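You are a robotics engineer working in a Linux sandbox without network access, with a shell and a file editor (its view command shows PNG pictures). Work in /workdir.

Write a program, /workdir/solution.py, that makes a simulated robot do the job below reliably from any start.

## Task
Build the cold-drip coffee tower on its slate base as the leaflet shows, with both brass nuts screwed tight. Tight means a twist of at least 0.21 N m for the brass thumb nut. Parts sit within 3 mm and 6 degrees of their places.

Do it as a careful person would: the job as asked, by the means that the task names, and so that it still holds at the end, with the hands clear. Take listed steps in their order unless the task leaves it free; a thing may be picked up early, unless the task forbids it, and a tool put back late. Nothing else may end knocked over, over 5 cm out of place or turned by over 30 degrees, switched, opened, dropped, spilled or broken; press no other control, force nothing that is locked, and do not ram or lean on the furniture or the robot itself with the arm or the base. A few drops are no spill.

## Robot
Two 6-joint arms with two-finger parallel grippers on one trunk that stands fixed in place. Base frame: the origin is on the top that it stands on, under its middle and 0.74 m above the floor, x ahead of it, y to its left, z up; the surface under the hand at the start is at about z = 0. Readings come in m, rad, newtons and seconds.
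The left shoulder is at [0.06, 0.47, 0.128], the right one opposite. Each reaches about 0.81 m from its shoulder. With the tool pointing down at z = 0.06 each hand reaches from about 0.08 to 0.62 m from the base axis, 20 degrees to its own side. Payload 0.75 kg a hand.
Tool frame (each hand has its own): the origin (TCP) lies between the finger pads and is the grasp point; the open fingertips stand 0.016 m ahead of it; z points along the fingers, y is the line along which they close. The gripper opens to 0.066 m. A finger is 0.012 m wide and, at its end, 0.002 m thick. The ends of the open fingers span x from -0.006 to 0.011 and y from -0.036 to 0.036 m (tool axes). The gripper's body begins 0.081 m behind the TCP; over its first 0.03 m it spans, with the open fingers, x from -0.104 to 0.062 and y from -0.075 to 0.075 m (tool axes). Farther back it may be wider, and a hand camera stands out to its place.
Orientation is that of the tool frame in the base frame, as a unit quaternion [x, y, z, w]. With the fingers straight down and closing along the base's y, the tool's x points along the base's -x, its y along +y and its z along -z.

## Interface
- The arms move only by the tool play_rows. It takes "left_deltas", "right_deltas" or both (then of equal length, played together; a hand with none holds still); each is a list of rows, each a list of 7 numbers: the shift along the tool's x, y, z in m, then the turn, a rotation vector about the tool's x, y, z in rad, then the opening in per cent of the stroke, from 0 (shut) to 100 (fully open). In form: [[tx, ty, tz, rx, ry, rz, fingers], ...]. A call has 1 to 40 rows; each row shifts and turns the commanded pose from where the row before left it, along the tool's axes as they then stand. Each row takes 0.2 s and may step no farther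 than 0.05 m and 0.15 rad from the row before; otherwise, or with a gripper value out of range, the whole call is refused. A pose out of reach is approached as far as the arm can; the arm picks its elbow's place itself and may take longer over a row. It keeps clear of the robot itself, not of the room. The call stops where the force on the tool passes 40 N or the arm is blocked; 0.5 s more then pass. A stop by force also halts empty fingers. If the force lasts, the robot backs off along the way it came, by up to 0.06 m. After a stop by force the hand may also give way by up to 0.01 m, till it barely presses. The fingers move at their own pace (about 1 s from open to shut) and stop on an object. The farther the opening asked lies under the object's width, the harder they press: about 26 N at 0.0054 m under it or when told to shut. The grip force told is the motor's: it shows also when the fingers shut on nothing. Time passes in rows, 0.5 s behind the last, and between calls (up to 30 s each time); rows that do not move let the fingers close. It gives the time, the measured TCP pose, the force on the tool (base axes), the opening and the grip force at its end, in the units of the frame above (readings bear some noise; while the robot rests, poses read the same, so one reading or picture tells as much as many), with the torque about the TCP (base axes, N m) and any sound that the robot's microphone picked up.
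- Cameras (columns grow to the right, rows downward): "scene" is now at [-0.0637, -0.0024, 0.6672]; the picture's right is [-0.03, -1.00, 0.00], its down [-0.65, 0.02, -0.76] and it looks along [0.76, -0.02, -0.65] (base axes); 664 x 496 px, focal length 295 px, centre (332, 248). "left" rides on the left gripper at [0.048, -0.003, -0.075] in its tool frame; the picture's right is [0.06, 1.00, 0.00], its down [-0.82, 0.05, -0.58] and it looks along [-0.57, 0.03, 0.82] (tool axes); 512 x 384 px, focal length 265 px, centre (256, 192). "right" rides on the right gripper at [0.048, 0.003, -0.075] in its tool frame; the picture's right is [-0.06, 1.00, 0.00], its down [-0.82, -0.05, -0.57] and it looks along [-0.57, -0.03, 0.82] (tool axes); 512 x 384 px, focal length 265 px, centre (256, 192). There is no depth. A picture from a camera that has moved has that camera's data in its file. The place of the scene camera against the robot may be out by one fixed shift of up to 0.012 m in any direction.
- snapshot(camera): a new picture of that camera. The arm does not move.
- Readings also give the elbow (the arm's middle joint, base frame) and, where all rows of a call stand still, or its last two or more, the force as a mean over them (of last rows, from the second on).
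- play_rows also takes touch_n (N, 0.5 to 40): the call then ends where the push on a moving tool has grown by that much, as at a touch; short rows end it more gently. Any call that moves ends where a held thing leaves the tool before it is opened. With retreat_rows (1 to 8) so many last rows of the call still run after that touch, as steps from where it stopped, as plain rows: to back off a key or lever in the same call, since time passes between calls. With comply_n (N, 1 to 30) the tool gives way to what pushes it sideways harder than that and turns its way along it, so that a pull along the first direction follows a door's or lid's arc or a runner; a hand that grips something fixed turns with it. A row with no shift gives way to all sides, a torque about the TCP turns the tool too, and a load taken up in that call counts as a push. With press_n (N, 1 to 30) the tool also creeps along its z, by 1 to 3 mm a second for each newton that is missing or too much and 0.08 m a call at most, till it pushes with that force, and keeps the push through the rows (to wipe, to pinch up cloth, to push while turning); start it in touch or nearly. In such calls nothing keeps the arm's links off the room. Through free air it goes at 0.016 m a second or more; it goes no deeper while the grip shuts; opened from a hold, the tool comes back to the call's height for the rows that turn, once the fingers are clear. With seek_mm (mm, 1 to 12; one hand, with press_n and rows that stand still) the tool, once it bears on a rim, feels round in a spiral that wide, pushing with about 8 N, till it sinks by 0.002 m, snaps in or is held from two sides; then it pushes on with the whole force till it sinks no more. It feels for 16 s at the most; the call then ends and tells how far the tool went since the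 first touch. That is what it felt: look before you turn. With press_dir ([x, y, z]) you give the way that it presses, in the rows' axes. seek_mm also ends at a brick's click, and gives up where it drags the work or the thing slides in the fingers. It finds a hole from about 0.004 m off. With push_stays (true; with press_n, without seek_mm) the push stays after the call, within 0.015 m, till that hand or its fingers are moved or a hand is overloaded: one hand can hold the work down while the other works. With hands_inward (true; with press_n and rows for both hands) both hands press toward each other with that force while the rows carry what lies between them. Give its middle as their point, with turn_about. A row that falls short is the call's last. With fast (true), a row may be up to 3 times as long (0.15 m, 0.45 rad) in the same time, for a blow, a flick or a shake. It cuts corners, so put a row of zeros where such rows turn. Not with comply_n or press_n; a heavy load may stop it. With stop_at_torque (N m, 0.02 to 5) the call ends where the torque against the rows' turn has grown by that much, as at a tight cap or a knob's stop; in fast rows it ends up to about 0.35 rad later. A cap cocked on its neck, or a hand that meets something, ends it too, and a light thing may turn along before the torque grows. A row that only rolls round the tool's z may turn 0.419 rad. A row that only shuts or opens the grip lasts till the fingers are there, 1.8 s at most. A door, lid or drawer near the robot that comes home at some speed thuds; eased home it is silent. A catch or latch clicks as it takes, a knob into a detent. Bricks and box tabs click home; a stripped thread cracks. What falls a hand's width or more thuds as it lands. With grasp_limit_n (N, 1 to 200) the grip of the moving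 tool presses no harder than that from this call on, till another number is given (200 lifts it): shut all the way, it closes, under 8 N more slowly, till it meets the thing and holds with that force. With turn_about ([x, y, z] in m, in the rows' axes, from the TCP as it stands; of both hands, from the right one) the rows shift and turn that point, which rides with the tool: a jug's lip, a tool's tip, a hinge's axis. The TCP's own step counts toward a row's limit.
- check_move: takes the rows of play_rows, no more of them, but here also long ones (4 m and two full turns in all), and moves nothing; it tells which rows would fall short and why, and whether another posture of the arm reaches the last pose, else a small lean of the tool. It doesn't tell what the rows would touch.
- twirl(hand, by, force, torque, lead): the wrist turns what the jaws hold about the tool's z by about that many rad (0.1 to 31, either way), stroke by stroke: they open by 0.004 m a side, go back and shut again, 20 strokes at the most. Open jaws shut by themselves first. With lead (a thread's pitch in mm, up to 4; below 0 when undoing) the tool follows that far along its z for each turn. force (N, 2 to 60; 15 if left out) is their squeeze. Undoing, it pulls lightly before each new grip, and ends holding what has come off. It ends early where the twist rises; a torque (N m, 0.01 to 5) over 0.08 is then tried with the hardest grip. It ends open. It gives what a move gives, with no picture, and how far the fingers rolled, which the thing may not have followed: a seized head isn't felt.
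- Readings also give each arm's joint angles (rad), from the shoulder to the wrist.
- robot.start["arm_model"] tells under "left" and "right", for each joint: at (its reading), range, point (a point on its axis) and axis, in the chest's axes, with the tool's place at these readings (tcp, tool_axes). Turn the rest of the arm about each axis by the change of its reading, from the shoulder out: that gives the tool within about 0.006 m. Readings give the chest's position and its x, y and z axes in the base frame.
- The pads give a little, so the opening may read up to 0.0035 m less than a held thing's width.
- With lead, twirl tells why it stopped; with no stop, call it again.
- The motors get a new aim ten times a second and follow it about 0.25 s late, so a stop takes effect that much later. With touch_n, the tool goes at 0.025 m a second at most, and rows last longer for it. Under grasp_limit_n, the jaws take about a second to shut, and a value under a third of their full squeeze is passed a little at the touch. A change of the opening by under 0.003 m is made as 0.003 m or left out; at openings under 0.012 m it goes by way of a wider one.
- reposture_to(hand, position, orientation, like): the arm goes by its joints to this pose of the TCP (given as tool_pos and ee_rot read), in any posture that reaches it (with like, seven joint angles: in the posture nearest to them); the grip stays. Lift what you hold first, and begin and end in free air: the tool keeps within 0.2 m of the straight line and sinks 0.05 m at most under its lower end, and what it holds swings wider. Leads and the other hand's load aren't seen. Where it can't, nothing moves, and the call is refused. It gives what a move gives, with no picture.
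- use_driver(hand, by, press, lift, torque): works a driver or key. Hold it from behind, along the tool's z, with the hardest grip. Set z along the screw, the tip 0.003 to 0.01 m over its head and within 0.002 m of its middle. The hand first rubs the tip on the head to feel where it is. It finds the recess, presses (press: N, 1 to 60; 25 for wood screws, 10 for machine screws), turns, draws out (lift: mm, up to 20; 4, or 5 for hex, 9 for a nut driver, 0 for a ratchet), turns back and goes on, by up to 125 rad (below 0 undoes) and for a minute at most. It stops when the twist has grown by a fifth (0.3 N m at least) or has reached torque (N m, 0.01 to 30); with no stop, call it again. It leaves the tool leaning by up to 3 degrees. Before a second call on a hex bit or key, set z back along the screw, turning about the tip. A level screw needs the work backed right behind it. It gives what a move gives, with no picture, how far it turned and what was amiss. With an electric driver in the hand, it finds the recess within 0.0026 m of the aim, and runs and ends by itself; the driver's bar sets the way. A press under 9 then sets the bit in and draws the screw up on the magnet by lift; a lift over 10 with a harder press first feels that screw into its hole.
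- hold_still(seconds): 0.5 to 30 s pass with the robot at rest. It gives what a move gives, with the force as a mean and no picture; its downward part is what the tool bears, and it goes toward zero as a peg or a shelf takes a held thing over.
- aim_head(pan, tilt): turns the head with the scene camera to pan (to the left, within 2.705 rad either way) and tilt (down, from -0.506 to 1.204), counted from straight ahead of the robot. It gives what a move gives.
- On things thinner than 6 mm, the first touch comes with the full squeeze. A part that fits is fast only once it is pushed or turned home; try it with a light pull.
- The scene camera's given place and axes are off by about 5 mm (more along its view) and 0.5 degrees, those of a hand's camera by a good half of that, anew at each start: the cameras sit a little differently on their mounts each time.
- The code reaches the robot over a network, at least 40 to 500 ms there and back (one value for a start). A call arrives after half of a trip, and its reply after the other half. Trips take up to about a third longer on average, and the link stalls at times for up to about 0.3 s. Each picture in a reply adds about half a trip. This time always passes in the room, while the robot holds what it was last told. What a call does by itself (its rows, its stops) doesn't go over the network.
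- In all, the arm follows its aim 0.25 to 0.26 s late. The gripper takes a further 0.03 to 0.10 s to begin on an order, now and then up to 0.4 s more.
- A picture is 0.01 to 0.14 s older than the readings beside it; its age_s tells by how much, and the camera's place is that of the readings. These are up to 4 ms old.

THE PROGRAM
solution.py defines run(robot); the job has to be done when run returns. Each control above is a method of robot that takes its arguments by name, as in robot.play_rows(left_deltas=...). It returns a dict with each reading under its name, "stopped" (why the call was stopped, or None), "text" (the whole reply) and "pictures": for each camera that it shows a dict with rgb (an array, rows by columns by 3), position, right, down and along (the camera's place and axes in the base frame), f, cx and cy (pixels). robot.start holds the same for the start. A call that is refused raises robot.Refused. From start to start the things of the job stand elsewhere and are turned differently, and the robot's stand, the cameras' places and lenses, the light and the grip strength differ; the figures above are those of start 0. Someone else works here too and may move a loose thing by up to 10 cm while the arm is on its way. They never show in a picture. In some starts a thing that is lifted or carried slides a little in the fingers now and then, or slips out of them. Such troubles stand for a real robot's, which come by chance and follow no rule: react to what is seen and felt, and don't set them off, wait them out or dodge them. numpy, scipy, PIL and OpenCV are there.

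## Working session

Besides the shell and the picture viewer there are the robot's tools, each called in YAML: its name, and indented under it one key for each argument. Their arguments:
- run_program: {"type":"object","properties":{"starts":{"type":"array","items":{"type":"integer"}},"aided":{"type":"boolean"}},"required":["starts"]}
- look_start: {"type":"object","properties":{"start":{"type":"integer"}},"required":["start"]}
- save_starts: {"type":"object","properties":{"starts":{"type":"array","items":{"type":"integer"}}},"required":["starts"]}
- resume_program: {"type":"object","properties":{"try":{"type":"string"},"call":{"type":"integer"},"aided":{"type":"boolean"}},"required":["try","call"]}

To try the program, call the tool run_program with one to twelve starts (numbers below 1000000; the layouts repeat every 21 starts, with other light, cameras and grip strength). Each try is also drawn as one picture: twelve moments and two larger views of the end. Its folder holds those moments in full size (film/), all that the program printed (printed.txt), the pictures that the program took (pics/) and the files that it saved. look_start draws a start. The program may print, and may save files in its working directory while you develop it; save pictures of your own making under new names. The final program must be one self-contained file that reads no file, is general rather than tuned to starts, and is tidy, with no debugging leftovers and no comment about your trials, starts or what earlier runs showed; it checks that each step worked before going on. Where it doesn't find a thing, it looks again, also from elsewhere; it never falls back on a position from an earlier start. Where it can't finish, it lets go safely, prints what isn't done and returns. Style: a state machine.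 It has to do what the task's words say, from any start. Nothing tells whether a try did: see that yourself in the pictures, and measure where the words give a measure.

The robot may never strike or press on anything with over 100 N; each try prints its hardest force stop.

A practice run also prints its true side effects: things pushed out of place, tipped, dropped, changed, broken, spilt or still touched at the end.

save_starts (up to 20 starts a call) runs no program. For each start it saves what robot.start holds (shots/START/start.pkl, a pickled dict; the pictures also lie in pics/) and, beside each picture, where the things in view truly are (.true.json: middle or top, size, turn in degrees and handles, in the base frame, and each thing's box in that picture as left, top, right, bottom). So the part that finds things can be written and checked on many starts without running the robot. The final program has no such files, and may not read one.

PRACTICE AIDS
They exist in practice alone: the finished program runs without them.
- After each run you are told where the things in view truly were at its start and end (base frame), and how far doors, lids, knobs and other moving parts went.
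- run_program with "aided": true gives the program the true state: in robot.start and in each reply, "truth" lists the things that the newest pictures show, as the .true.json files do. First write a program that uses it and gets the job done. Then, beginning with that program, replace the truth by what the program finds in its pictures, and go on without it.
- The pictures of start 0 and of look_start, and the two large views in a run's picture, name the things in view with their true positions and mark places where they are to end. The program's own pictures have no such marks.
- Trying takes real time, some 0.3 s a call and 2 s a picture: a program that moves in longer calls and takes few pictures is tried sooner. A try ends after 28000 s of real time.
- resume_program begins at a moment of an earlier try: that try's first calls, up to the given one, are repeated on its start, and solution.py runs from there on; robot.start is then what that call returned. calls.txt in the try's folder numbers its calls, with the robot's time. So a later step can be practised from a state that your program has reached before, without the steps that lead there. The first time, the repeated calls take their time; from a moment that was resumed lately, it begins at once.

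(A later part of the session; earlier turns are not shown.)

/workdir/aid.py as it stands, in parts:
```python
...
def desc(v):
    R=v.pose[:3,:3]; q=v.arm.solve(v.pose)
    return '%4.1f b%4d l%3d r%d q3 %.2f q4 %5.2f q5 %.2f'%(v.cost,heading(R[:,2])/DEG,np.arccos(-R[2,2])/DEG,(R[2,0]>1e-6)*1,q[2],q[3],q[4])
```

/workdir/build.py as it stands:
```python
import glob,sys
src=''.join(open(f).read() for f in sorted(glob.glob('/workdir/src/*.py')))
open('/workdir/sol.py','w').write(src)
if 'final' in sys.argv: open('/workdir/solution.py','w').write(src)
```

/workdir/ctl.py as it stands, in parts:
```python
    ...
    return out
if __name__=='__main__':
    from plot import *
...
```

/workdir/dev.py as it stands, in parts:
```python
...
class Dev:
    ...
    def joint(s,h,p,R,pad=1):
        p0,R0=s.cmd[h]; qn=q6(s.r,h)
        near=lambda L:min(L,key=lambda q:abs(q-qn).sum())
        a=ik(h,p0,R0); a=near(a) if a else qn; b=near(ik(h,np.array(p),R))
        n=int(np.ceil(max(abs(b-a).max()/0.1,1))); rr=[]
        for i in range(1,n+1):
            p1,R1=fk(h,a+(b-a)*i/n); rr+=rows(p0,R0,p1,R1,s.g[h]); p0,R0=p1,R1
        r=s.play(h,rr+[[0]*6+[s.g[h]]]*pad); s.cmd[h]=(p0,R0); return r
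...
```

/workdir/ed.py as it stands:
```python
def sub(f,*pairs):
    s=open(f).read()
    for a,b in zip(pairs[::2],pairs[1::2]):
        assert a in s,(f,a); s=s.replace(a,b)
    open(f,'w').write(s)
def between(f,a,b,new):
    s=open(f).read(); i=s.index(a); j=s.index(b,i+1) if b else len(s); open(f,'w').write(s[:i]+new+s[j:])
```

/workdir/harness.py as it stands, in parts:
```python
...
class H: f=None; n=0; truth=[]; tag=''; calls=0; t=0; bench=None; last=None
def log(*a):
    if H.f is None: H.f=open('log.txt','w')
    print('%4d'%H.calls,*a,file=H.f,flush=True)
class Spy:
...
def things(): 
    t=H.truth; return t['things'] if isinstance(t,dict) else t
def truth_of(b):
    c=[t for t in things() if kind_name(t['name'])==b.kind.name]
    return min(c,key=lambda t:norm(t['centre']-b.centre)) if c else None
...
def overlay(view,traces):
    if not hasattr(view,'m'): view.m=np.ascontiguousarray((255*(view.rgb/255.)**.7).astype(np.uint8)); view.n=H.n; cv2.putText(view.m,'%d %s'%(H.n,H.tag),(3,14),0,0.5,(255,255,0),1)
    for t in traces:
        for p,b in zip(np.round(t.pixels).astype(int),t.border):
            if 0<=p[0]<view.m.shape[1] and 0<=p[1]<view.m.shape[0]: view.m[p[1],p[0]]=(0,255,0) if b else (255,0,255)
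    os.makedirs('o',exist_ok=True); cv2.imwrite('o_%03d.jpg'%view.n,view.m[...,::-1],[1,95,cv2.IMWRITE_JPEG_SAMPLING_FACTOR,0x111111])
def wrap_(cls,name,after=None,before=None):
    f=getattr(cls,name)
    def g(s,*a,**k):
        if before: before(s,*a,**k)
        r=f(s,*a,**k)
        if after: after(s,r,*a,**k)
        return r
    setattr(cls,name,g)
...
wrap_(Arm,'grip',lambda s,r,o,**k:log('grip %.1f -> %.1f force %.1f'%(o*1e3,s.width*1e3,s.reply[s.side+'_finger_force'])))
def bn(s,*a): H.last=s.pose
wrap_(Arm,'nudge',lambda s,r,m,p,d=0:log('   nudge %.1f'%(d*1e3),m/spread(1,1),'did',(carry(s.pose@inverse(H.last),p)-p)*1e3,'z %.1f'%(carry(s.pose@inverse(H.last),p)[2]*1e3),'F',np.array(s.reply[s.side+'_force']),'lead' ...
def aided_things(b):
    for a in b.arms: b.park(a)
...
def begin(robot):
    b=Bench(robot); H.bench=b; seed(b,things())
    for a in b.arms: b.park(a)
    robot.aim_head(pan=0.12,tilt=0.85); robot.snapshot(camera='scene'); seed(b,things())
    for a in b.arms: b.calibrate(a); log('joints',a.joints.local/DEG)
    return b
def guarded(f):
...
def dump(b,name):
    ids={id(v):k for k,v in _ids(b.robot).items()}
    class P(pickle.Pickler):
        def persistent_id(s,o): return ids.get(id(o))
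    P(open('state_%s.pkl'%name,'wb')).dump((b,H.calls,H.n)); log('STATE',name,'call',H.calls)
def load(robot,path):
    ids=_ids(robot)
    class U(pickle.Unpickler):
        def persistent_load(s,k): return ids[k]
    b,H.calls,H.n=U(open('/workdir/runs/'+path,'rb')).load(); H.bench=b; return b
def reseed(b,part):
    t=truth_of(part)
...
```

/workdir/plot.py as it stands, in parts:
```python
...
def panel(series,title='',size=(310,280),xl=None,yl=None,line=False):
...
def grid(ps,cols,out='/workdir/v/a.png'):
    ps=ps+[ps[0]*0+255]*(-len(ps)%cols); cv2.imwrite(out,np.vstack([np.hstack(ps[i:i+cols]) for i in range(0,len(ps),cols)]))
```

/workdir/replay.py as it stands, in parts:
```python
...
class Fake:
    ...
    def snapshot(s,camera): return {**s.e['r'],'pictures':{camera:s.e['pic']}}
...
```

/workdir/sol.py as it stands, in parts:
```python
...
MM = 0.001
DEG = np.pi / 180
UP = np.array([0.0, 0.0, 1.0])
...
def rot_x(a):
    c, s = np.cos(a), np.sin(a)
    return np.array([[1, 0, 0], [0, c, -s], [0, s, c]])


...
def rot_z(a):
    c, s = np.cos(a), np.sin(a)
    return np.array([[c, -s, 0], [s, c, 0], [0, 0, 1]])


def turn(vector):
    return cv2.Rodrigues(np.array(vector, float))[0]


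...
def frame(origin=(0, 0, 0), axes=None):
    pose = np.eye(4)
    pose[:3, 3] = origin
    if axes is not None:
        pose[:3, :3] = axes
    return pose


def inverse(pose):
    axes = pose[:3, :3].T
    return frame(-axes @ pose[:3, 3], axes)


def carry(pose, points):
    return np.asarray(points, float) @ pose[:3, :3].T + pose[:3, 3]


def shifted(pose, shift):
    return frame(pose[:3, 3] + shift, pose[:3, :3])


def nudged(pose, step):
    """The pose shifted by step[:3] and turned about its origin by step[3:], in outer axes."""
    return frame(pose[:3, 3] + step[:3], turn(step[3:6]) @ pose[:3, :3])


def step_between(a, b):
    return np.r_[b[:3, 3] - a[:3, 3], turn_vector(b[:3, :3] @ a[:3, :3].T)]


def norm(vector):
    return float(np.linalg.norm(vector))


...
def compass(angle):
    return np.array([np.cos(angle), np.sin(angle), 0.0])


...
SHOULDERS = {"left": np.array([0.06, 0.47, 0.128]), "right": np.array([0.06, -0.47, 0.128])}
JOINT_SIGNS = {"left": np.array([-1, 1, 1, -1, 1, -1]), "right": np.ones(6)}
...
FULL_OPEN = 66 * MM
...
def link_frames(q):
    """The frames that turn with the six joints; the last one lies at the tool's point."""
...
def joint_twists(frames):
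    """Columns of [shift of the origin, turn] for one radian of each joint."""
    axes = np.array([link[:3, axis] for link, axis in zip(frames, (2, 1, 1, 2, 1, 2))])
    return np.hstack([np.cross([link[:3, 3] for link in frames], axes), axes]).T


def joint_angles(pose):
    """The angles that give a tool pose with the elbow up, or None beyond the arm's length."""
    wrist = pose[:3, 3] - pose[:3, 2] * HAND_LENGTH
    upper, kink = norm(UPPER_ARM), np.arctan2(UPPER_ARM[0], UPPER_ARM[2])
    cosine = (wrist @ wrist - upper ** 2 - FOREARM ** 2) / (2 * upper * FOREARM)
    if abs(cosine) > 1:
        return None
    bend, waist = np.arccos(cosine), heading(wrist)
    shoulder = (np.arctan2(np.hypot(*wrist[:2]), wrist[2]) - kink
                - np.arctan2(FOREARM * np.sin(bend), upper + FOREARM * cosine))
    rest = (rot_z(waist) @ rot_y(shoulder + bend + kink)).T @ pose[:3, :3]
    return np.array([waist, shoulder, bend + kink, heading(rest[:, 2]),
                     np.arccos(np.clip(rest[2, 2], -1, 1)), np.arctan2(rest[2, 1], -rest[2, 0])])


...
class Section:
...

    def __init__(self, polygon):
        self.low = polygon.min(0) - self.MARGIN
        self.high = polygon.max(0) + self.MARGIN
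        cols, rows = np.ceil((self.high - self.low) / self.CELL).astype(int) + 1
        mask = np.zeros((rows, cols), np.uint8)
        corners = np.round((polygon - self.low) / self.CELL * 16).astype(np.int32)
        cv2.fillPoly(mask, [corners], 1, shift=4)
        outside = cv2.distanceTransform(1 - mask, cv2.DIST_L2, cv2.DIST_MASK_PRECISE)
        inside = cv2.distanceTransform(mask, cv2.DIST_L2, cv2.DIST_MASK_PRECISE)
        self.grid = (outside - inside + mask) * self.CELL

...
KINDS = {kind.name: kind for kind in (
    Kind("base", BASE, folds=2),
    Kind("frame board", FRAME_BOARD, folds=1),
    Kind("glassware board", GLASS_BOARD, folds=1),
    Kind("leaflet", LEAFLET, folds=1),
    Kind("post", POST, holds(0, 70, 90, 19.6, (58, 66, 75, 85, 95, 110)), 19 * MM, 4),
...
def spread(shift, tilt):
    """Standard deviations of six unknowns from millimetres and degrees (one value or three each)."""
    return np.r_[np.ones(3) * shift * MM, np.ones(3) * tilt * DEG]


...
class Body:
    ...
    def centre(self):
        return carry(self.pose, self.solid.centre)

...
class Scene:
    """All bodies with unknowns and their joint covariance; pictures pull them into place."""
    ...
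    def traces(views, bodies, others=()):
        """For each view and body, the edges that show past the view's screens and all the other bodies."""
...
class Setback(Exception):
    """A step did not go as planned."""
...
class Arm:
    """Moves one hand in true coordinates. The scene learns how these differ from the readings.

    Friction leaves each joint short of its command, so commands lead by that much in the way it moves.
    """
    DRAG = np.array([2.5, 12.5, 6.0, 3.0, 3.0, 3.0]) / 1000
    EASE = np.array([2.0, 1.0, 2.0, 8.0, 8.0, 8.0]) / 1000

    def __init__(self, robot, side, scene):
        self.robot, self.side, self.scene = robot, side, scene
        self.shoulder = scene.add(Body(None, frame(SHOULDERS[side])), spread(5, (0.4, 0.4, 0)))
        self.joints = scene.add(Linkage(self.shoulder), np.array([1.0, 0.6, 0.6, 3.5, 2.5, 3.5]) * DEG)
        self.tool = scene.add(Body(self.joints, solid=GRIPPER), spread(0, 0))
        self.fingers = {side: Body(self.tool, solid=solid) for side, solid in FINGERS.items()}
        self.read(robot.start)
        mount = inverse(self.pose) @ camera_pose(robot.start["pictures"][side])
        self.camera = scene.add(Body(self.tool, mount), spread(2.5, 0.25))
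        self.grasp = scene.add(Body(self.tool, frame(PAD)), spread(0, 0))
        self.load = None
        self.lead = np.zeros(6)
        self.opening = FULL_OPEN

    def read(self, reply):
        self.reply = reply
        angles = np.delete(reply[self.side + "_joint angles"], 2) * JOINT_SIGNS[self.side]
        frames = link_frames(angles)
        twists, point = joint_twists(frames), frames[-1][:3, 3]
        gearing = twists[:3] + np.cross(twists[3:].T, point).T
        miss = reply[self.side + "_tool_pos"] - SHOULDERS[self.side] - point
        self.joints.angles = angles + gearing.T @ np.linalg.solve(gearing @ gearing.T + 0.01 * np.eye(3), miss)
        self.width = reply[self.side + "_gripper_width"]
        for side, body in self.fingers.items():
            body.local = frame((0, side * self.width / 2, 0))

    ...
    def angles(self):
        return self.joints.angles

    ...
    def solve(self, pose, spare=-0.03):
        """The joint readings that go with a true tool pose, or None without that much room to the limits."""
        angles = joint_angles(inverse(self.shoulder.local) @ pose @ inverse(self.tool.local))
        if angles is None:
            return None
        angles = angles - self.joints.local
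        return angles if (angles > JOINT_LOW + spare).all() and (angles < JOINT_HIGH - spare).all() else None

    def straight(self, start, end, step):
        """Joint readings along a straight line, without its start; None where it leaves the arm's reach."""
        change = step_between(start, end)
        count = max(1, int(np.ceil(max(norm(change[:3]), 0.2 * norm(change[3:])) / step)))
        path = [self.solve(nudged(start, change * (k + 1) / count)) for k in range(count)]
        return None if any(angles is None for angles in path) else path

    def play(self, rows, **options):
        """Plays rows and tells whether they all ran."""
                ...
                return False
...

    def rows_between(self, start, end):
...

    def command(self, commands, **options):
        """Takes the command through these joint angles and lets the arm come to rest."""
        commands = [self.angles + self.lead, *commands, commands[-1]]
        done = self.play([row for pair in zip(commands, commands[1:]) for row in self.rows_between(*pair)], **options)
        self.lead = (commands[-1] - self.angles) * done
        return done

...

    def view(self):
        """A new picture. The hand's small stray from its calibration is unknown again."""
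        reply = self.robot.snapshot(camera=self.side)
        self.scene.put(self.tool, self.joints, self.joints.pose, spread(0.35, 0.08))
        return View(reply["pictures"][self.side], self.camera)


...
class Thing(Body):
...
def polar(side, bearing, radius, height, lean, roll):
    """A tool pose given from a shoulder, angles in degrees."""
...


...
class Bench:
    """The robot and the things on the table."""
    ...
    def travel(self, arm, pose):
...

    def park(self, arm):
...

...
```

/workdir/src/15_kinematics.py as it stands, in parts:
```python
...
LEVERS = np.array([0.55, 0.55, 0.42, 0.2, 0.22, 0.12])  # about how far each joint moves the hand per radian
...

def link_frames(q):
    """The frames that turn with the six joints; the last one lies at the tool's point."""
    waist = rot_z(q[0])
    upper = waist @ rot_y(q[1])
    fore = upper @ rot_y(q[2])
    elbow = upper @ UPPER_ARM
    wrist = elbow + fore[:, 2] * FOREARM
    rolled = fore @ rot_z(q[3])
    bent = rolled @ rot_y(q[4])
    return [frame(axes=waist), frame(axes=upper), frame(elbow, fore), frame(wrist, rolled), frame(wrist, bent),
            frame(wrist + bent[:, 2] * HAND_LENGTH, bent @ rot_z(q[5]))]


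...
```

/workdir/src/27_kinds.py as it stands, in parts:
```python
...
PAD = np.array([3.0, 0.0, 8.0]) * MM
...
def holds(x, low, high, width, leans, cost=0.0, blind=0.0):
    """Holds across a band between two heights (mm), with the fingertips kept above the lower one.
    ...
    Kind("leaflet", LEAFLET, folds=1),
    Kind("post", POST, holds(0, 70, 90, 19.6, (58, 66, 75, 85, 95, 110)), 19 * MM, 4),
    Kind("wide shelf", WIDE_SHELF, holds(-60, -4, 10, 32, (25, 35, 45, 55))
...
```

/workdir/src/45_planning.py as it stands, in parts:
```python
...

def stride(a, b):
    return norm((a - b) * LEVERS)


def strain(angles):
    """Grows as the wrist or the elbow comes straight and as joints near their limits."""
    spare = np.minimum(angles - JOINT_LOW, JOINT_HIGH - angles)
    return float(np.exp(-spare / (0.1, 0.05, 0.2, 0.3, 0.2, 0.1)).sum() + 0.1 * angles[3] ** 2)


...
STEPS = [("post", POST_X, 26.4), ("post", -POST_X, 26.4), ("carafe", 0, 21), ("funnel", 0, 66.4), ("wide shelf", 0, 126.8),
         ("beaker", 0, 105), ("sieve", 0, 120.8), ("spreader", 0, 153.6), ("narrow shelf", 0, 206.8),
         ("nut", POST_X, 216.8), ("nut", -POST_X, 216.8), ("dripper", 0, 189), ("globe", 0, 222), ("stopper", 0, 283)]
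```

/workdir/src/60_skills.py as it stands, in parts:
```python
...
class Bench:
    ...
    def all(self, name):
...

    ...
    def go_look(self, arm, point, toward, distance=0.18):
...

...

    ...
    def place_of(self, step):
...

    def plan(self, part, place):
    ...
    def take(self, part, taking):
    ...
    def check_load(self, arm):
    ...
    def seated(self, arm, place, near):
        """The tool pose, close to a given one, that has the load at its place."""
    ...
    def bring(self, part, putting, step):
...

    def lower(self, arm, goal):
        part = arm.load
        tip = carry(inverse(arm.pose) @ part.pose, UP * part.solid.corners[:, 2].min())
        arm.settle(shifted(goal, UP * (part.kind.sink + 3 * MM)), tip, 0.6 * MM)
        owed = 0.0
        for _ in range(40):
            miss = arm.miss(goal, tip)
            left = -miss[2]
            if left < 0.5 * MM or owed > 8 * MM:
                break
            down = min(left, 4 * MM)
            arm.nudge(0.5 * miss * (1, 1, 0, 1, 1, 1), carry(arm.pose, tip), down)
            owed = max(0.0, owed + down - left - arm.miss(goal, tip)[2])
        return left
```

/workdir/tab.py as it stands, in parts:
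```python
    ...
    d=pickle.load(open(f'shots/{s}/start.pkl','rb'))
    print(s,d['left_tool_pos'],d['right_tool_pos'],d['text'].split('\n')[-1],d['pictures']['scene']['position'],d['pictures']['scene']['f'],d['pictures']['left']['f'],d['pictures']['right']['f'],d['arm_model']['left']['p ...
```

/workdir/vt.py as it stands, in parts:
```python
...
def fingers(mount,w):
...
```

run_program:
  starts: [9]
  aided: true

```text
start 9: the program ran to its end; ended at 406 s after 244 calls; force stops 0; side effects: none; picture: runs/020_start9/film.png
truly, at the start (base frame, m): slate tower base middle [0.493, -0.021, 0.013], turned -162.0 degrees; cherry post middle [0.502, -0.411, 0.026], turned 86.0 degrees; cherry post middle [0.505, -0.361, 0.026], turned 86.0 degrees; wide tower shelf middle [0.516, -0.292, 0.021], turned 176.0 degrees; narrow tower shelf middle [0.521, -0.212, 0.021], turned 176.0 degrees; amber glass carafe middle [0.406, 0.165, 0.04], turned -115.0 degrees; china funnel middle [0.548, 0.191, 0.023], turned -175.0 degrees; glass brewing beaker middle [0.389, 0.286, 0.032], turned 97.0 degrees; steel coffee sieve middle [0.478, 0.297, 0.029], turned 97.0 degrees; drip spreader middle [0.628, 0.108, 0.013], turned 70.0 degrees; brass dripper middle [0.436, 0.43, 0.03], turned -88.0 degrees; blue water globe middle [0.377, 0.383, 0.043], turned 97.0 degrees; cherry globe stopper middle [0.512, 0.429, 0.021], turned -93.0 degrees; brass thumb nut middle [0.598, 0.239, 0.017], turned 21.0 degrees; brass thumb nut middle [0.443, 0.37, 0.017], turned 156.0 degrees; coffee tower leaflet middle [0.196, -0.018, 0.133], turned 95.0 degrees
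truly, at the end (base frame, m): slate tower base middle [0.493, -0.021, 0.013], turned -162.0 degrees; cherry post middle [0.502, -0.411, 0.026], turned 86.0 degrees; cherry post middle [0.505, -0.361, 0.026], turned 86.0 degrees; wide tower shelf middle [0.516, -0.292, 0.021], turned 176.0 degrees; narrow tower shelf middle [0.521, -0.212, 0.021], turned 176.0 degrees; amber glass carafe middle [0.406, 0.165, 0.04], turned -115.0 degrees; china funnel middle [0.548, 0.191, 0.023], turned -175.0 degrees; glass brewing beaker middle [0.389, 0.286, 0.032], turned 97.0 degrees; steel coffee sieve middle [0.478, 0.297, 0.029], turned 97.0 degrees; drip spreader middle [0.628, 0.108, 0.013], turned 70.0 degrees; brass dripper middle [0.436, 0.43, 0.03], turned -88.0 degrees; blue water globe middle [0.377, 0.383, 0.043], turned 97.0 degrees; cherry globe stopper middle [0.512, 0.429, 0.021], turned -93.0 degrees; brass thumb nut middle [0.598, 0.239, 0.017], turned 21.0 degrees; brass thumb nut middle [0.443, 0.37, 0.017], turned 156.0 degrees; tower glassware board middle [0.473, 0.296, 0.021], turned 97.0 degrees
```

```bash
cd /workdir && cat runs/020_start9/log.txt | head; cat > p1.py <<'EOF'
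from plot import *
import pickle,sys
O=pickle.load(open('runs/%s/out.pkl'%sys.argv[1],'rb')); P=[]
for g in range(len(O)//20):
    o=O[g*20:g*20+20]; a=np.array([x[3] for x in o])*1e3; a-=a[0]
    P.append(panel([(np.arange(20),a[:,j]) for j in range(6)],'amp %s joint %d'%(o[0][0],o[0][1]+1),(480,230),line=True))
grid(P,3)
EOF
python3 p1.py 020_start9
```

```text
   4 [-0.2  0.4  1.2  0.   0.7 -0. ]
```

View /workdir/v/a.png

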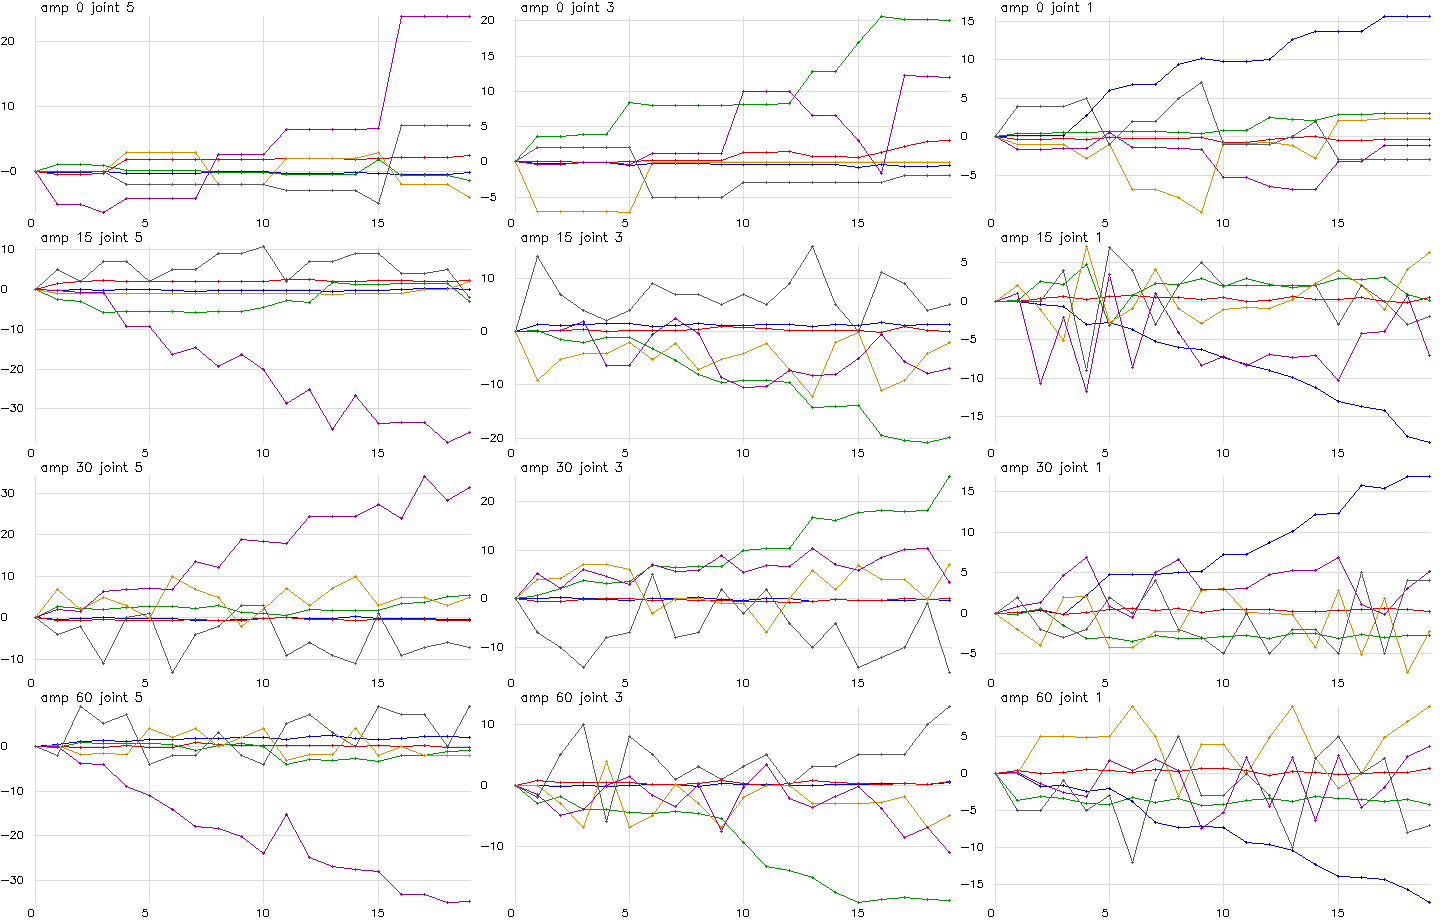

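```bash
cd /workdir && cat > solution.py <<'EOF'
import sys; sys.path.insert(0,'/workdir')
from harness import *
@guarded
def run(robot):
    b=Bench(robot); arm=b.arms[0]; out=[]
    b.things.append(Thing(KINDS['leaflet'],frame((.2,0,0),rot_z(-np.pi/2))))
    b.park(b.arms[1]); b.park(arm)
    def go(tag,P,**o):
        arm.play([r for p in zip(P,P[1:]) for r in arm.rows_between(*p)]+[[0,0,0,0,0,0,100]]*3,**o)
        out.append((tag,P[-1],arm.angles,arm.reply['left_force'],arm.reply['left_wrist_torque']))
    for n,(r,z,l) in enumerate(((.62,.26,50),(.69,.26,50),(.45,.14,20))):
        b.travel(arm,polar('left',-10,r,z,l,0)); q=arm.angles+0; last=arm.angles+arm.lead
        d=np.array([.012,.03,-.045,.025,.035,-.025])*(1.25 if n==1 else 1)
        for k in range(60):
            t=q+d*(-1)**k; go(('big',n,k%2),[last,t]); last=t
        if n==0:
            for size in (1e-5,1e-4,4e-4,15e-4):
                for k in range(10):
                    t=q+d*(-1)**k; go(('pre',size,k%2),[last,t]); last=t
                    go(('tiny',size,k%2),[t+np.eye(6)[0]*size*(i%2) for i in range(31)])
        go(('end',0,0),[last,q]); arm.lead=q-arm.angles
    pickle.dump(out,open('out.pkl','wb'))
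EOF
cat > p2.py <<'EOF'
from sol import *
import pickle,sys
np.set_printoptions(precision=1,suppress=True,linewidth=200)
for run in sys.argv[1:]:
  O=pickle.load(open('runs/%s/out.pkl'%run,'rb'))
  def sel(*t): return [o for o in O if o[0]==t]
  for a,n in [('big',0),('big',1),('big',2)]+[('tiny',s) for s in (1e-5,1e-4,4e-4,15e-4)]:
    L=[np.array([o[1]-o[2] for o in sel(a,n,k)[(a=='big')*1:]])*1e3 for k in (0,1)]
    E=np.vstack([[step_between(link_frames(o[1]-L[k].mean(0)/1e3)[-1],link_frames(o[2])[-1]) for o in sel(a,n,k)[1:]] for k in (0,1)])*1e3
    print(a,n,'q3 %.2f'%sel(a,n,0)[0][1][2],'band',abs(L[0].mean(0)-L[1].mean(0))/2,'mid',(L[0].mean(0)+L[1].mean(0))/2,'sd',np.vstack([l-l.mean(0) for l in L]).std(0),'cart',E.std(0).round(2).tolist())
EOF
```

```text
(no output)
```

run_program:
  starts: [9,4]
  aided: true

```text
start 9: the program ran to its end; ended at 632 s after 269 calls; force stops 0; side effects: none; picture: runs/021_start9/film.png
truly, at the start (base frame, m): slate tower base middle [0.493, -0.021, 0.013], turned -162.0 degrees; cherry post middle [0.502, -0.411, 0.026], turned 86.0 degrees; cherry post middle [0.505, -0.361, 0.026], turned 86.0 degrees; wide tower shelf middle [0.516, -0.292, 0.021], turned 176.0 degrees; narrow tower shelf middle [0.521, -0.212, 0.021], turned 176.0 degrees; amber glass carafe middle [0.406, 0.165, 0.04], turned -115.0 degrees; china funnel middle [0.548, 0.191, 0.023], turned -175.0 degrees; glass brewing beaker middle [0.389, 0.286, 0.032], turned 97.0 degrees; steel coffee sieve middle [0.478, 0.297, 0.029], turned 97.0 degrees; drip spreader middle [0.628, 0.108, 0.013], turned 70.0 degrees; brass dripper middle [0.436, 0.43, 0.03], turned -88.0 degrees; blue water globe middle [0.377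, 0.383, 0.043], turned 97.0 degrees; cherry globe stopper middle [0.512, 0.429, 0.021], turned -93.0 degrees; brass thumb nut middle [0.598, 0.239, 0.017], turned 21.0 degrees; brass thumb nut middle [0.443, 0.37, 0.017], turned 156.0 degrees; coffee tower leaflet middle [0.196, -0.018, 0.133], turned 95.0 degrees
truly, at the end (base frame, m): slate tower base middle [0.493, -0.021, 0.013], turned -162.0 degrees; cherry post middle [0.502, -0.411, 0.026], turned 86.0 degrees; cherry post middle [0.505, -0.361, 0.026], turned 86.0 degrees; wide tower shelf middle [0.516, -0.292, 0.021], turned 176.0 degrees; narrow tower shelf middle [0.521, -0.212, 0.021], turned 176.0 degrees; amber glass carafe middle [0.406, 0.165, 0.04], turned -115.0 degrees; china funnel middle [0.548, 0.191, 0.023], turned -175.0 degrees; glass brewing beaker middle [0.389, 0.286, 0.032], turned 97.0 degrees; steel coffee sieve middle [0.478, 0.297, 0.029], turned 97.0 degrees; drip spreader middle [0.628, 0.108, 0.013], turned 70.0 degrees; brass dripper middle [0.436, 0.43, 0.03], turned -88.0 degrees; blue water globe middle [0.377, 0.383, 0.043], turned 97.0 degrees; cherry globe stopper middle [0.512, 0.429, 0.021], turned -93.0 degrees; brass thumb nut middle [0.598, 0.239, 0.017], turned 21.0 degrees; brass thumb nut middle [0.443, 0.37, 0.017], turned 156.0 degrees; tower glassware board middle [0.473, 0.296, 0.021], turned 97.0 degrees

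start 4: the program ran to its end; ended at 676 s after 268 calls; force stops 0; side effects: none; picture: runs/021_start4/film.png
truly, at the start (base frame, m): slate tower base middle [0.55, -0.033, 0.013], turned -114.0 degrees; cherry post middle [0.464, -0.417, 0.026], turned 86.0 degrees; cherry post middle [0.468, -0.367, 0.026], turned 86.0 degrees; wide tower shelf middle [0.48, -0.297, 0.021], turned 176.0 degrees; narrow tower shelf middle [0.486, -0.218, 0.021], turned 176.0 degrees; amber glass carafe middle [0.429, 0.153, 0.04], turned 88.0 degrees; china funnel middle [0.519, 0.151, 0.024], turned 88.0 degrees; glass brewing beaker middle [0.432, 0.251, 0.032], turned 88.0 degrees; steel coffee sieve middle [0.594, 0.425, 0.02], turned 78.0 degrees; drip spreader middle [0.604, 0.148, 0.022], turned 88.0 degrees; brass dripper middle [0.468, 0.319, 0.025], turned -68.0 degrees; blue water globe middle [0.405, 0.339, 0.042], turned 126.0 degrees; cherry globe stopper middle [0.61, 0.344, 0.022], turned 88.0 degrees; brass thumb nut middle [0.606, 0.216, 0.017], turned 88.0 degrees; brass thumb nut middle [0.608, 0.276, 0.017], turned 88.0 degrees; coffee tower leaflet middle [0.2, 0.006, 0.133], turned 90.0 degrees
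truly, at the end (base frame, m): slate tower base middle [0.55, -0.033, 0.013], turned -114.0 degrees; cherry post middle [0.464, -0.417, 0.026], turned 86.0 degrees; cherry post middle [0.468, -0.367, 0.026], turned 86.0 degrees; wide tower shelf middle [0.48, -0.297, 0.021], turned 176.0 degrees; narrow tower shelf middle [0.486, -0.218, 0.021], turned 176.0 degrees; amber glass carafe middle [0.429, 0.153, 0.04], turned 88.0 degrees; china funnel middle [0.519, 0.151, 0.024], turned 88.0 degrees; glass brewing beaker middle [0.432, 0.251, 0.032], turned 88.0 degrees; steel coffee sieve middle [0.594, 0.425, 0.02], turned 78.0 degrees; drip spreader middle [0.604, 0.148, 0.022], turned 88.0 degrees; brass dripper middle [0.468, 0.319, 0.025], turned -68.0 degrees; blue water globe middle [0.405, 0.339, 0.042], turned 126.0 degrees; cherry globe stopper middle [0.61, 0.344, 0.022], turned 88.0 degrees; brass thumb nut middle [0.606, 0.216, 0.017], turned 88.0 degrees; brass thumb nut middle [0.608, 0.276, 0.017], turned 88.0 degrees; tower glassware board middle [0.517, 0.249, 0.021], turned 88.0 degrees
```

```bash
cd /workdir && python3 p2.py 021_start9 021_start4
```

```text
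big 0 q3 1.12 band [ 0.5 14.2  6.9  4.1  2.5  3.2] mid [-3.5 -0.6 -2.6  7.8  9.5 -5.7] sd [2.6 3.5 6.8 4.8 4.7 5.3] cart [0.93, 1.21, 0.72, 2.42, 1.98, 2.11]
big 1 q3 0.47 band [ 2.6 14.5  3.6  3.3  1.3  2.6] mid [-0.4 -5.   4.   3.8 -0.4 -3.5] sd [ 1.5  9.5 19.4  2.8 11.2  2.8] cart [0.76, 0.83, 1.23, 1.76, 2.22, 1.92]
big 2 q3 1.72 band [ 0.7 12.3  8.8  3.7  4.5  3.3] mid [-0.9 -1.   2.8  0.6 -7.3  3.5] sd [2.2 2.5 4.7 2.9 4.4 4.1] cart [0.85, 0.78, 0.75, 1.95, 2.1, 1.73]
tiny 1e-05 q3 1.12 band [ 0.5 15.2  7.9  3.3  3.2  3. ] mid [-4.5 -2.1  0.5  8.2  8.5 -6.4] sd [1.2 3.1 6.8 3.1 5.  4.3] cart [0.81, 0.54, 0.67, 0.81, 2.05, 1.92]
tiny 0.0001 q3 1.12 band [ 0.8 10.7  0.4  1.8  0.1  1.7] mid [-4.6 -1.3  0.3  9.3  6.6 -6.3] sd [2.  1.5 3.1 3.4 2.8 3.5] cart [0.36, 1.13, 0.28, 1.06, 1.57, 2.45]
tiny 0.0004 q3 1.12 band [ 0.7 10.8  0.9  2.4  0.6  0.5] mid [-4.5 -1.   1.2 10.3  6.6 -8.7] sd [1.4 2.6 3.4 4.5 2.4 4.5] cart [0.27, 0.62, 0.58, 2.25, 1.63, 2.76]
tiny 0.0015 q3 1.12 band [ 1.  11.6  1.5  1.8  0.8  0.6] mid [-5.6 -2.8  3.9 10.3  4.  -8.4] sd [1.1 1.8 3.  4.9 2.6 4.9] cart [0.51, 0.53, 0.54, 1.47, 2.17, 1.49]
big 0 q3 1.12 band [ 0.3 14.7  8.   4.   4.2  4.4] mid [ -5.8   6.3 -14.4   1.5   9.   -5.5] sd [2.8 5.9 9.2 4.2 5.7 4.9] cart [1.49, 1.35, 1.07, 2.18, 2.12, 2.22]
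big 1 q3 0.53 band [ 2.4 15.4  5.4  3.8  2.1  3.6] mid [ -3.7   1.7 -10.9   3.2   7.9  -7.3] sd [ 3.2 15.  28.9  4.8 14.9  5.3] cart [1.73, 1.66, 1.34, 1.99, 1.96, 2.36]
big 2 q3 1.72 band [ 1.7 11.3  7.6  3.7  3.7  3.3] mid [-0.2 -0.6 -2.5 -2.5 -0.8 -0.1] sd [3.2 3.6 5.6 2.7 5.9 4. ] cart [0.93, 1.28, 1.13, 1.84, 2.71, 1.38]
tiny 1e-05 q3 1.12 band [ 0.6 15.2  9.2  2.4  5.1  2.2] mid [ -7.1   5.9 -15.3   3.    9.8  -6.6] sd [2.8 4.5 6.5 6.6 6.  7.8] cart [1.29, 0.95, 0.91, 1.78, 1.75, 2.96]
tiny 0.0001 q3 1.12 band [ 0.4 10.6  1.3  0.4  0.8  0.4] mid [ -6.2   8.2 -19.5   2.   12.5  -5. ] sd [1.6 1.6 2.4 3.  2.6 4.2] cart [0.39, 0.62, 0.35, 1.84, 1.5, 2.83]
tiny 0.0004 q3 1.12 band [ 0.4 11.5  2.4  2.4  1.2  2.1] mid [ -7.3   9.7 -24.2   2.4  16.3  -6.9] sd [0.9 2.1 4.1 3.4 3.7 4.8] cart [0.38, 0.39, 0.71, 1.95, 1.56, 3.14]
tiny 0.0015 q3 1.12 band [ 0.2 11.8  3.4  2.2  2.1  1.9] mid [ -7.5  10.4 -26.8   4.5  17.8  -8.3] sd [1.3 0.9 1.5 3.3 2.  4. ] cart [0.22, 0.78, 0.6, 1.05, 0.88, 2.73]
```

```bash
cd /workdir
cat > e.py <<'EOF'
from ed import *
sub('src/15_kinematics.py','def joint_angles(pose):','''def jacobian(frames, point):
    """Columns of [shift of a point on the tool, turn] for one radian of each joint."""
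    twists = joint_twists(frames)
    return np.vstack([twists[:3] + np.cross(twists[3:].T, point).T, twists[3:]])


def joint_angles(pose):''')
f='src/40_arm.py'
between(f,'    Friction leaves each','    def __init__','''    Friction leaves each joint short of its aim, so the aim leads by that much in the way the joint moves.
    Every row also trembles a little, which eases the friction: many short rows land best.
    """
    DRAG = np.array([2.5, 14.0, 8.0, 3.5, 3.5, 3.5]) / 1000
    TREMBLE = spread(0.5, 0.12)
    EASE = np.array([4.0, 1.0, 4.0, 8.0, 8.0, 8.0]) / 1000

''')
sub(f,"self.lead = np.zeros(6)","self.aim = self.angles",
"""        twists, point = joint_twists(frames), frames[-1][:3, 3]
        gearing = twists[:3] + np.cross(twists[3:].T, point).T
""","""        point = frames[-1][:3, 3]
        gearing = jacobian(frames, point)[:3]
""")
between(f,'    def command(self','    def view(self','''    def command(self, aims, **options):
        """Takes the aim through these joint angles, lets the arm come to rest and tells whether it got through."""
        aims = [self.aim, *aims, aims[-1]]
        done = self.play([row for pair in zip(aims, aims[1:]) for row in self.rows_between(*pair)], **options)
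        self.aim = aims[-1] if done else self.angles
        return done

    def lead(self, angles, change):
        frames = link_frames(angles)
        tremble = np.linalg.norm(np.linalg.pinv(jacobian(frames, frames[-1][:3, 3])) * self.TREMBLE, axis=1)
        return np.sign(change) * np.maximum(0, self.DRAG - 0.42 * tremble * np.log1p(tremble / (np.abs(change) + 1e-9)))

    def follow(self, path, trust=0.6, **options):
        """Goes through joint readings, a row each. Of what it misses the end by, the share trust is put down to the aim."""
        aims = [angles + self.lead(angles, angles - last) for last, angles in zip([self.angles, *path], path)]
        done = self.command(aims, **options)
        self.aim = self.aim + done * trust * (self.angles - path[-1])
        return done

    def glide(self, pose, step=8 * MM, **options):
        path = self.straight(self.pose, pose, step)
        if path is None:
            raise Setback("a straight move leaves the arm's reach")
        return self.follow(path, **options)

    def miss(self, pose, tip):
        """The step that would bring a point in the tool's frame to where it lies with the tool at that pose."""
        return step_between(self.pose @ frame(tip), pose @ frame(tip))

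    def nudge(self, pose, tip, rows=8, **options):
        """One small move toward a pose. It spares the shoulder, which has most friction."""
        gearing = jacobian(self.joints.frames(self.angles), carry(self.pose, tip))
        eased = gearing.T * np.square(self.EASE)[:, None]
        change = eased @ np.linalg.solve(gearing @ eased + np.diag(spread(0.1, 0.15) ** 2), self.miss(pose, tip))
        return self.follow(np.linspace(self.angles, self.angles + change, rows + 1)[1:], **options)

    def settle(self, pose, tip=(0, 0, 0), within=0.7 * MM):
        for _ in range(5):
            miss = self.miss(pose, tip)
            if norm(miss[:2]) < within and abs(miss[2]) < within + 0.6 * MM and norm(miss[3:]) < 1.2 * DEG:
                break
            self.nudge(pose, tip)

    def grip(self, opening, **options):
        """Moves the jaws, after taking any push off the arm."""
        if (np.abs(self.aim - self.angles) > self.DRAG)[1:3].any():
            self.command([self.angles])
        self.opening = min(opening, FULL_OPEN)
        self.command([self.aim] * 2, **options)

''')
between('harness.py','def bn(s','def aided_things','''def an(s,r,pose,tip,rows=8,**k): log('   nudge rows',rows,'miss',s.miss(pose,tip)/spread(1,1),'z %.1f'%(carry(s.pose,tip)[2]*1e3),'F',np.array(s.reply[s.side+'_force']),'lead',(s.aim-s.angles)*1e3)
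wrap_(Arm,'nudge',an)
''')
EOF
python3 e.py; python3 build.py
cat > simc.py <<'EOF'
# stochastic arm model for tuning the controller
from sol import *
import pickle
np.set_printoptions(precision=2,suppress=True,linewidth=200)
rng=np.random.default_rng(0); ST=pickle.load(open('/workdir/shots/9/start.pkl','rb'))
class Sim:
    def __init__(s,q):
        s.q=q.copy(); s.C=nudged(link_frames(q)[-1],rng.normal(size=6)*spread(1.2,.2)); s.B=np.array([2.5,14,8,3.5,3.5,3.5])/1e3*rng.uniform(.85,1.15,6); s.n=np.zeros(6); s.rows=0; s.trace=[]
        s.start={**ST,**s.rep()}
    def rep(s): return {'left_joint angles':np.insert(s.q*JOINT_SIGNS['left'],2,0).round(3),'left_tool_pos':(link_frames(s.q)[-1][:3,3]+SHOULDERS['left']).round(4),'left_gripper_width':.066,'stopped':None,'text':''}
    def play_rows(s,left_deltas):
        for r in left_deltas:
            s.C=s.C@frame(r[:3],turn(r[3:6])); s.rows+=1
            if norm(r[:6])>3e-5: s.n=rng.normal(size=6)*spread(min(.5+40*norm(r[:3]),1.2),.115)
            c=joint_angles(nudged(s.C,s.n)); s.q=np.clip(s.q,c-s.B,c+s.B); s.trace.append(s.q)
        return s.rep()
if __name__=='__main__':
  for name,pose,tip in (('post',polar('left',-40,.66,.13,66,0)@frame(axes=rot_x(.4)),(.08,0,.04)),('nut',polar('left',-40,.65,.24,50,0),(0,0,.02)),('low',polar('left',-20,.5,.04,30,0),(0,0,.01))):
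    for rows,trust,ease in ((1,.6,1),(4,.6,1),(8,.6,1),(16,.6,1),(8,.4,1),(8,.8,1),(8,.6,.4),(8,.6,4)):
        M=[]
        for t in range(60):
            q=joint_angles(shifted(pose,UP*.03-SHOULDERS['left'])); a=Arm(Sim(q),'left',Scene()); a.EASE=np.array([4,ease,4,8,8,8])/1e3
            a.glide(pose,5*MM); m=[a.miss(pose,tip)]
            for k in range(4): a.nudge(pose,tip,rows,trust=trust); m.append(a.miss(pose,tip))
            M.append(m)
        M=np.array(M); print(name,'q3 %.2f'%a.angles[2],rows,trust,ease,'lat',np.sqrt((M[...,:2]**2).sum(2).mean(0))*1e3,'z',np.sqrt((M[...,2]**2).mean(0))*1e3,'rot',np.sqrt((M[...,3:]**2).sum(2).mean(0))[-1:]/DEG)
EOF
OMP_NUM_THREADS=1 python3 simc.py
```

```text
post q3 1.36 1 0.6 1 lat [1.82 1.21 1.32 1.33 1.26] z [1.76 1.43 2.14 1.79 1.86] rot [0.4]
post q3 1.37 4 0.6 1 lat [1.96 1.23 1.24 1.18 1.05] z [1.63 1.81 1.8  1.85 1.63] rot [0.37]
post q3 1.37 8 0.6 1 lat [1.98 1.27 1.11 1.03 0.92] z [1.54 1.36 1.49 1.42 1.31] rot [0.36]
post q3 1.37 16 0.6 1 lat [1.76 1.18 0.99 1.13 1.05] z [1.97 1.65 1.43 1.48 1.36] rot [0.36]
post q3 1.37 8 0.4 1 lat [2.09 1.24 1.08 0.96 0.85] z [1.81 1.94 1.39 1.41 1.11] rot [0.36]
post q3 1.37 8 0.8 1 lat [1.77 1.32 1.29 1.07 1.23] z [2.12 1.72 1.74 1.59 1.85] rot [0.35]
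post q3 1.37 8 0.6 0.4 lat [2.08 1.5  1.13 1.05 0.93] z [2.07 1.86 1.67 1.51 1.18] rot [0.52]
post q3 1.37 8 0.6 4 lat [1.99 1.24 1.11 1.05 0.93] z [1.77 1.77 1.52 1.8  1.57] rot [0.3]
nut q3 1.06 1 0.6 1 lat [1.76 1.17 1.23 0.83 1.08] z [3.09 2.59 1.89 1.75 2.39] rot [0.48]
nut q3 1.03 4 0.6 1 lat [1.62 0.97 0.88 0.94 0.81] z [2.48 2.4  2.16 2.39 1.7 ] rot [0.34]
nut q3 1.05 8 0.6 1 lat [1.57 1.07 0.9  0.73 0.83] z [2.83 2.47 1.7  1.31 1.35] rot [0.39]
nut q3 1.03 16 0.6 1 lat [1.68 1.04 0.86 0.82 0.8 ] z [2.94 2.35 1.38 1.57 1.34] rot [0.44]
nut q3 1.06 8 0.4 1 lat [1.84 1.14 0.74 0.73 0.74] z [2.73 2.57 1.76 1.75 1.34] rot [0.4]
nut q3 1.05 8 0.8 1 lat [1.77 1.1  0.92 0.86 0.86] z [2.92 2.21 2.06 2.24 1.8 ] rot [0.4]
nut q3 1.04 8 0.6 0.4 lat [1.76 1.09 0.77 0.76 0.73] z [3.33 2.82 1.83 1.58 1.4 ] rot [0.51]
nut q3 1.04 8 0.6 4 lat [1.65 0.99 0.86 0.85 0.77] z [2.52 2.13 1.68 1.65 1.45] rot [0.29]
low q3 1.86 1 0.6 1 lat [1.82 1.13 1.27 1.08 1.19] z [1.51 1.07 1.27 1.21 1.46] rot [0.32]
low q3 1.85 4 0.6 1 lat [1.82 1.32 1.04 1.11 1.01] z [1.85 1.66 1.24 1.39 1.23] rot [0.3]
low q3 1.86 8 0.6 1 lat [1.8  1.09 1.09 1.05 0.95] z [1.68 1.24 1.23 1.24 1.25] rot [0.31]
low q3 1.86 16 0.6 1 lat [1.81 1.12 1.18 1.1  0.97] z [1.68 1.02 1.21 1.31 0.99] rot [0.3]
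low q3 1.85 8 0.4 1 lat [1.84 1.29 1.08 0.95 0.92] z [1.6  1.38 1.01 1.15 1.08] rot [0.33]
low q3 1.85 8 0.8 1 lat [1.99 1.1  1.07 1.13 1.13] z [1.68 1.21 1.31 1.51 1.54] rot [0.34]
low q3 1.85 8 0.6 0.4 lat [1.79 1.32 0.92 1.04 0.96] z [1.57 1.16 0.77 0.93 0.8 ] rot [0.49]
low q3 1.85 8 0.6 4 lat [1.98 1.22 1.02 1.18 0.93] z [1.56 1.22 1.1  1.23 0.89] rot [0.28]
```

```bash
cd /workdir && cat > e.py <<'EOF'
from ed import *
f='src/40_arm.py'
sub(f,"np.array([4.0, 1.0, 4.0, 8.0, 8.0, 8.0])","np.array([4.0, 0.6, 4.0, 8.0, 8.0, 8.0])",
"        self.aim = self.angles\n        self.opening","        self.aim = self.goal = self.angles\n        self.aim_doubt = 2.0\n        self.opening")
between(f,'    def follow(self','    def glide(self','''    def follow(self, path, free=True, **options):
        """Goes through joint readings, a row each, and slows down at the end."""
        path = [self.angles, *path]
        while stride(path[-2], path[-1]) > 3 * MM:
            path.insert(-1, (path[-2] + path[-1]) / 2)
        self.goal = path[-1]
        self.aim_doubt = min(2.0, self.aim_doubt + 0.1 + stride(self.angles, self.goal) / (70 * MM))
        done = self.command([end + self.lead(end, end - start) for start, end in zip(path, path[1:])], **options)
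        if done and free:
            self.learn()
        return done

    def learn(self):
        """Puts a share of the last move's miss down to the aim lying elsewhere than thought."""
        self.aim_doubt /= 1 + self.aim_doubt
        self.aim = self.aim + self.aim_doubt * (self.angles - self.goal)

''')
sub('src/45_planning.py','''def stride(a, b):
    return norm((a - b) * LEVERS)


''','',"np.exp(-spare / (0.1, 0.05, 0.2, 0.3, 0.2, 0.1)).sum()","np.exp(-spare / (0.1, 0.05, 0.17, 0.3, 0.2, 0.1)) @ (1, 1, 6, 1, 1, 1)")
sub('src/15_kinematics.py','def link_frames','''def stride(a, b):
    return norm((a - b) * LEVERS)


def link_frames''')
sub('src/27_kinds.py',"(58, 66, 75, 85, 95, 110))","(58, 66, 75, 85, 95, 110), blind=4)")
between('src/60_skills.py','    def lower(self','','''    def lower(self, arm, goal):
        """Lets the load down toward a tool pose till it rests, and returns the height that is left."""
        part = arm.load
        tip = carry(inverse(arm.pose) @ part.pose, UP * part.solid.corners[:, 2].min())
        arm.settle(shifted(goal, UP * (part.kind.sink + 4 * MM)), tip, 0.9 * MM)
        left = wanted = -arm.miss(goal, tip)[2]
        stalls = 0
        while stalls < 1 + (left > 1.5 * MM) and left > -3 * MM:
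            wanted = min(wanted, left + 2 * MM) - (10 if 12 * MM < left < part.kind.sink - 28 * MM else 5) * MM
            wanted = max(wanted, left - 10 * MM)
            arm.nudge(shifted(goal, UP * wanted), tip, free=False)
            before, left = left, -arm.miss(goal, tip)[2]
            stalls = (stalls + 1) * (before - left < 1 * MM)
            if before - left > 3 * MM:
                arm.learn()
        return left
''')
sub('harness.py',"H.bench=b; return b\ndef reseed","""H.bench=b
    for a in b.arms:
        if 'lead' in a.__dict__: a.aim=a.goal=a.angles+a.__dict__.pop('lead'); a.aim_doubt=2
    return b
def reseed""")
EOF
python3 e.py; python3 build.py
cat > solution.py <<'EOF'
import sys; sys.path.insert(0,'/workdir')
from harness import *
def spun(pose,c,a): return frame(c,rot_z(a))@frame(-c)@pose
def ok(arm,p):
    q=arm.solve(p,0.05); return q is not None and q[2]>.85
def span(arm,pose,c):
    out=[]
    for s in (1,-1):
        k=0
        while k<25 and ok(arm,spun(pose,c,s*(k+1)*3*DEG)): k+=1
        out.append(s*k*3*DEG)
    return out
def arc(arm,pose,c,a,b,dz=0,**o):
    n=int(abs(b-a)/(4*DEG))+1
    return arm.follow([arm.solve(shifted(spun(pose,c,a+(b-a)*k/n),UP*dz)) for k in range(1,n+1)],**o)
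@guarded
def run(robot):
    b=load(robot,'017_start9/state_9.pkl'); arm=b.arms[0]; step=STEPS[10]; H.tag='nut'; nut=max(b.all('nut'),key=lambda t:t.centre[0])
    def tell(s):
        robot.snapshot(camera='scene'); t=truth_of(nut); log(s,'est',nut.pose[:3,3]*1e3,'true',t['centre'],t['yaw'],t['tilt'],'F',arm.reply['left_force'],'T',arm.reply['left_wrist_torque'],'post',[(truth_of(p)['centre'][2],truth_of(p)['tilt']) for p in b.all('post')],'base',truth_of(b.base)['centre'][:2],truth_of(b.base)['yaw'])
    place=b.place_of(step); c=place[:3,3]
    nut.kind.holds=holds(0,3,19,27.8,(57,))[:1]
    taking,putting=b.plan(nut,place); log(desc(taking),desc(putting)); b.take(nut,taking); b.bring(nut,putting,step)
    eye=b.arms[1]; b.go_look(eye,c+UP*.01,compass(1.0)-UP*.15,.16)
    hi,lo=span(arm,arm.pose,c); log('span',hi/DEG,lo/DEG)
    arc(arm,arm.pose,c,0,hi); b.check_load(arm); tell('hover')
    def look(): v=eye.view(); overlay(v,b.scene.traces([v],[nut,*b.all('post'),*b.all('narrow shelf')],arm.fingers.values()).values())
    look(); dump(b,'hover')
    goal=b.seated(arm,place,arm.pose); left=b.lower(arm,goal); log('left',left); tell('down'); look()
    p0=shifted(goal,UP*left); sw=lo-hi
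    for k in range(8):
        arc(arm,p0,c,0,sw,-2*MM,free=False); tell('turned')
        arm.grip(40*MM); tell('open')
        arc(arm,p0,c,sw,0); arm.settle(p0,PAD,1*MM)
        if k%2==0: look()
        if k==7: break
        arm.grip(0); tell('shut')
    arm.view(); arm.p0=p0; arm.sw=sw; dump(b,'eight')
EOF
export OMP_NUM_THREADS=1; python3 dry.py 017_start9 429; grep -v nudge /tmp/dry/log.txt | grep -v '!' | cut -c1-100 | head -3; grep span /tmp/dry/log.txt
```

```text
dry done 2.1 s
 429  0.9 b  29 l 57 r0 q3 1.40 q4  1.19 q5 0.98  1.0 b -26 l 57 r0 q3 1.21 q4  0.77 q5 0.76
 434 fit 76 sup 0.90 len 553
 434 fit 76 sup 0.35 len 217 | 0.35 nut tilt 1.8 err [ 1.7 -7.6 -1.6] ttilt 0
 445 span 21.0 -75.0
```

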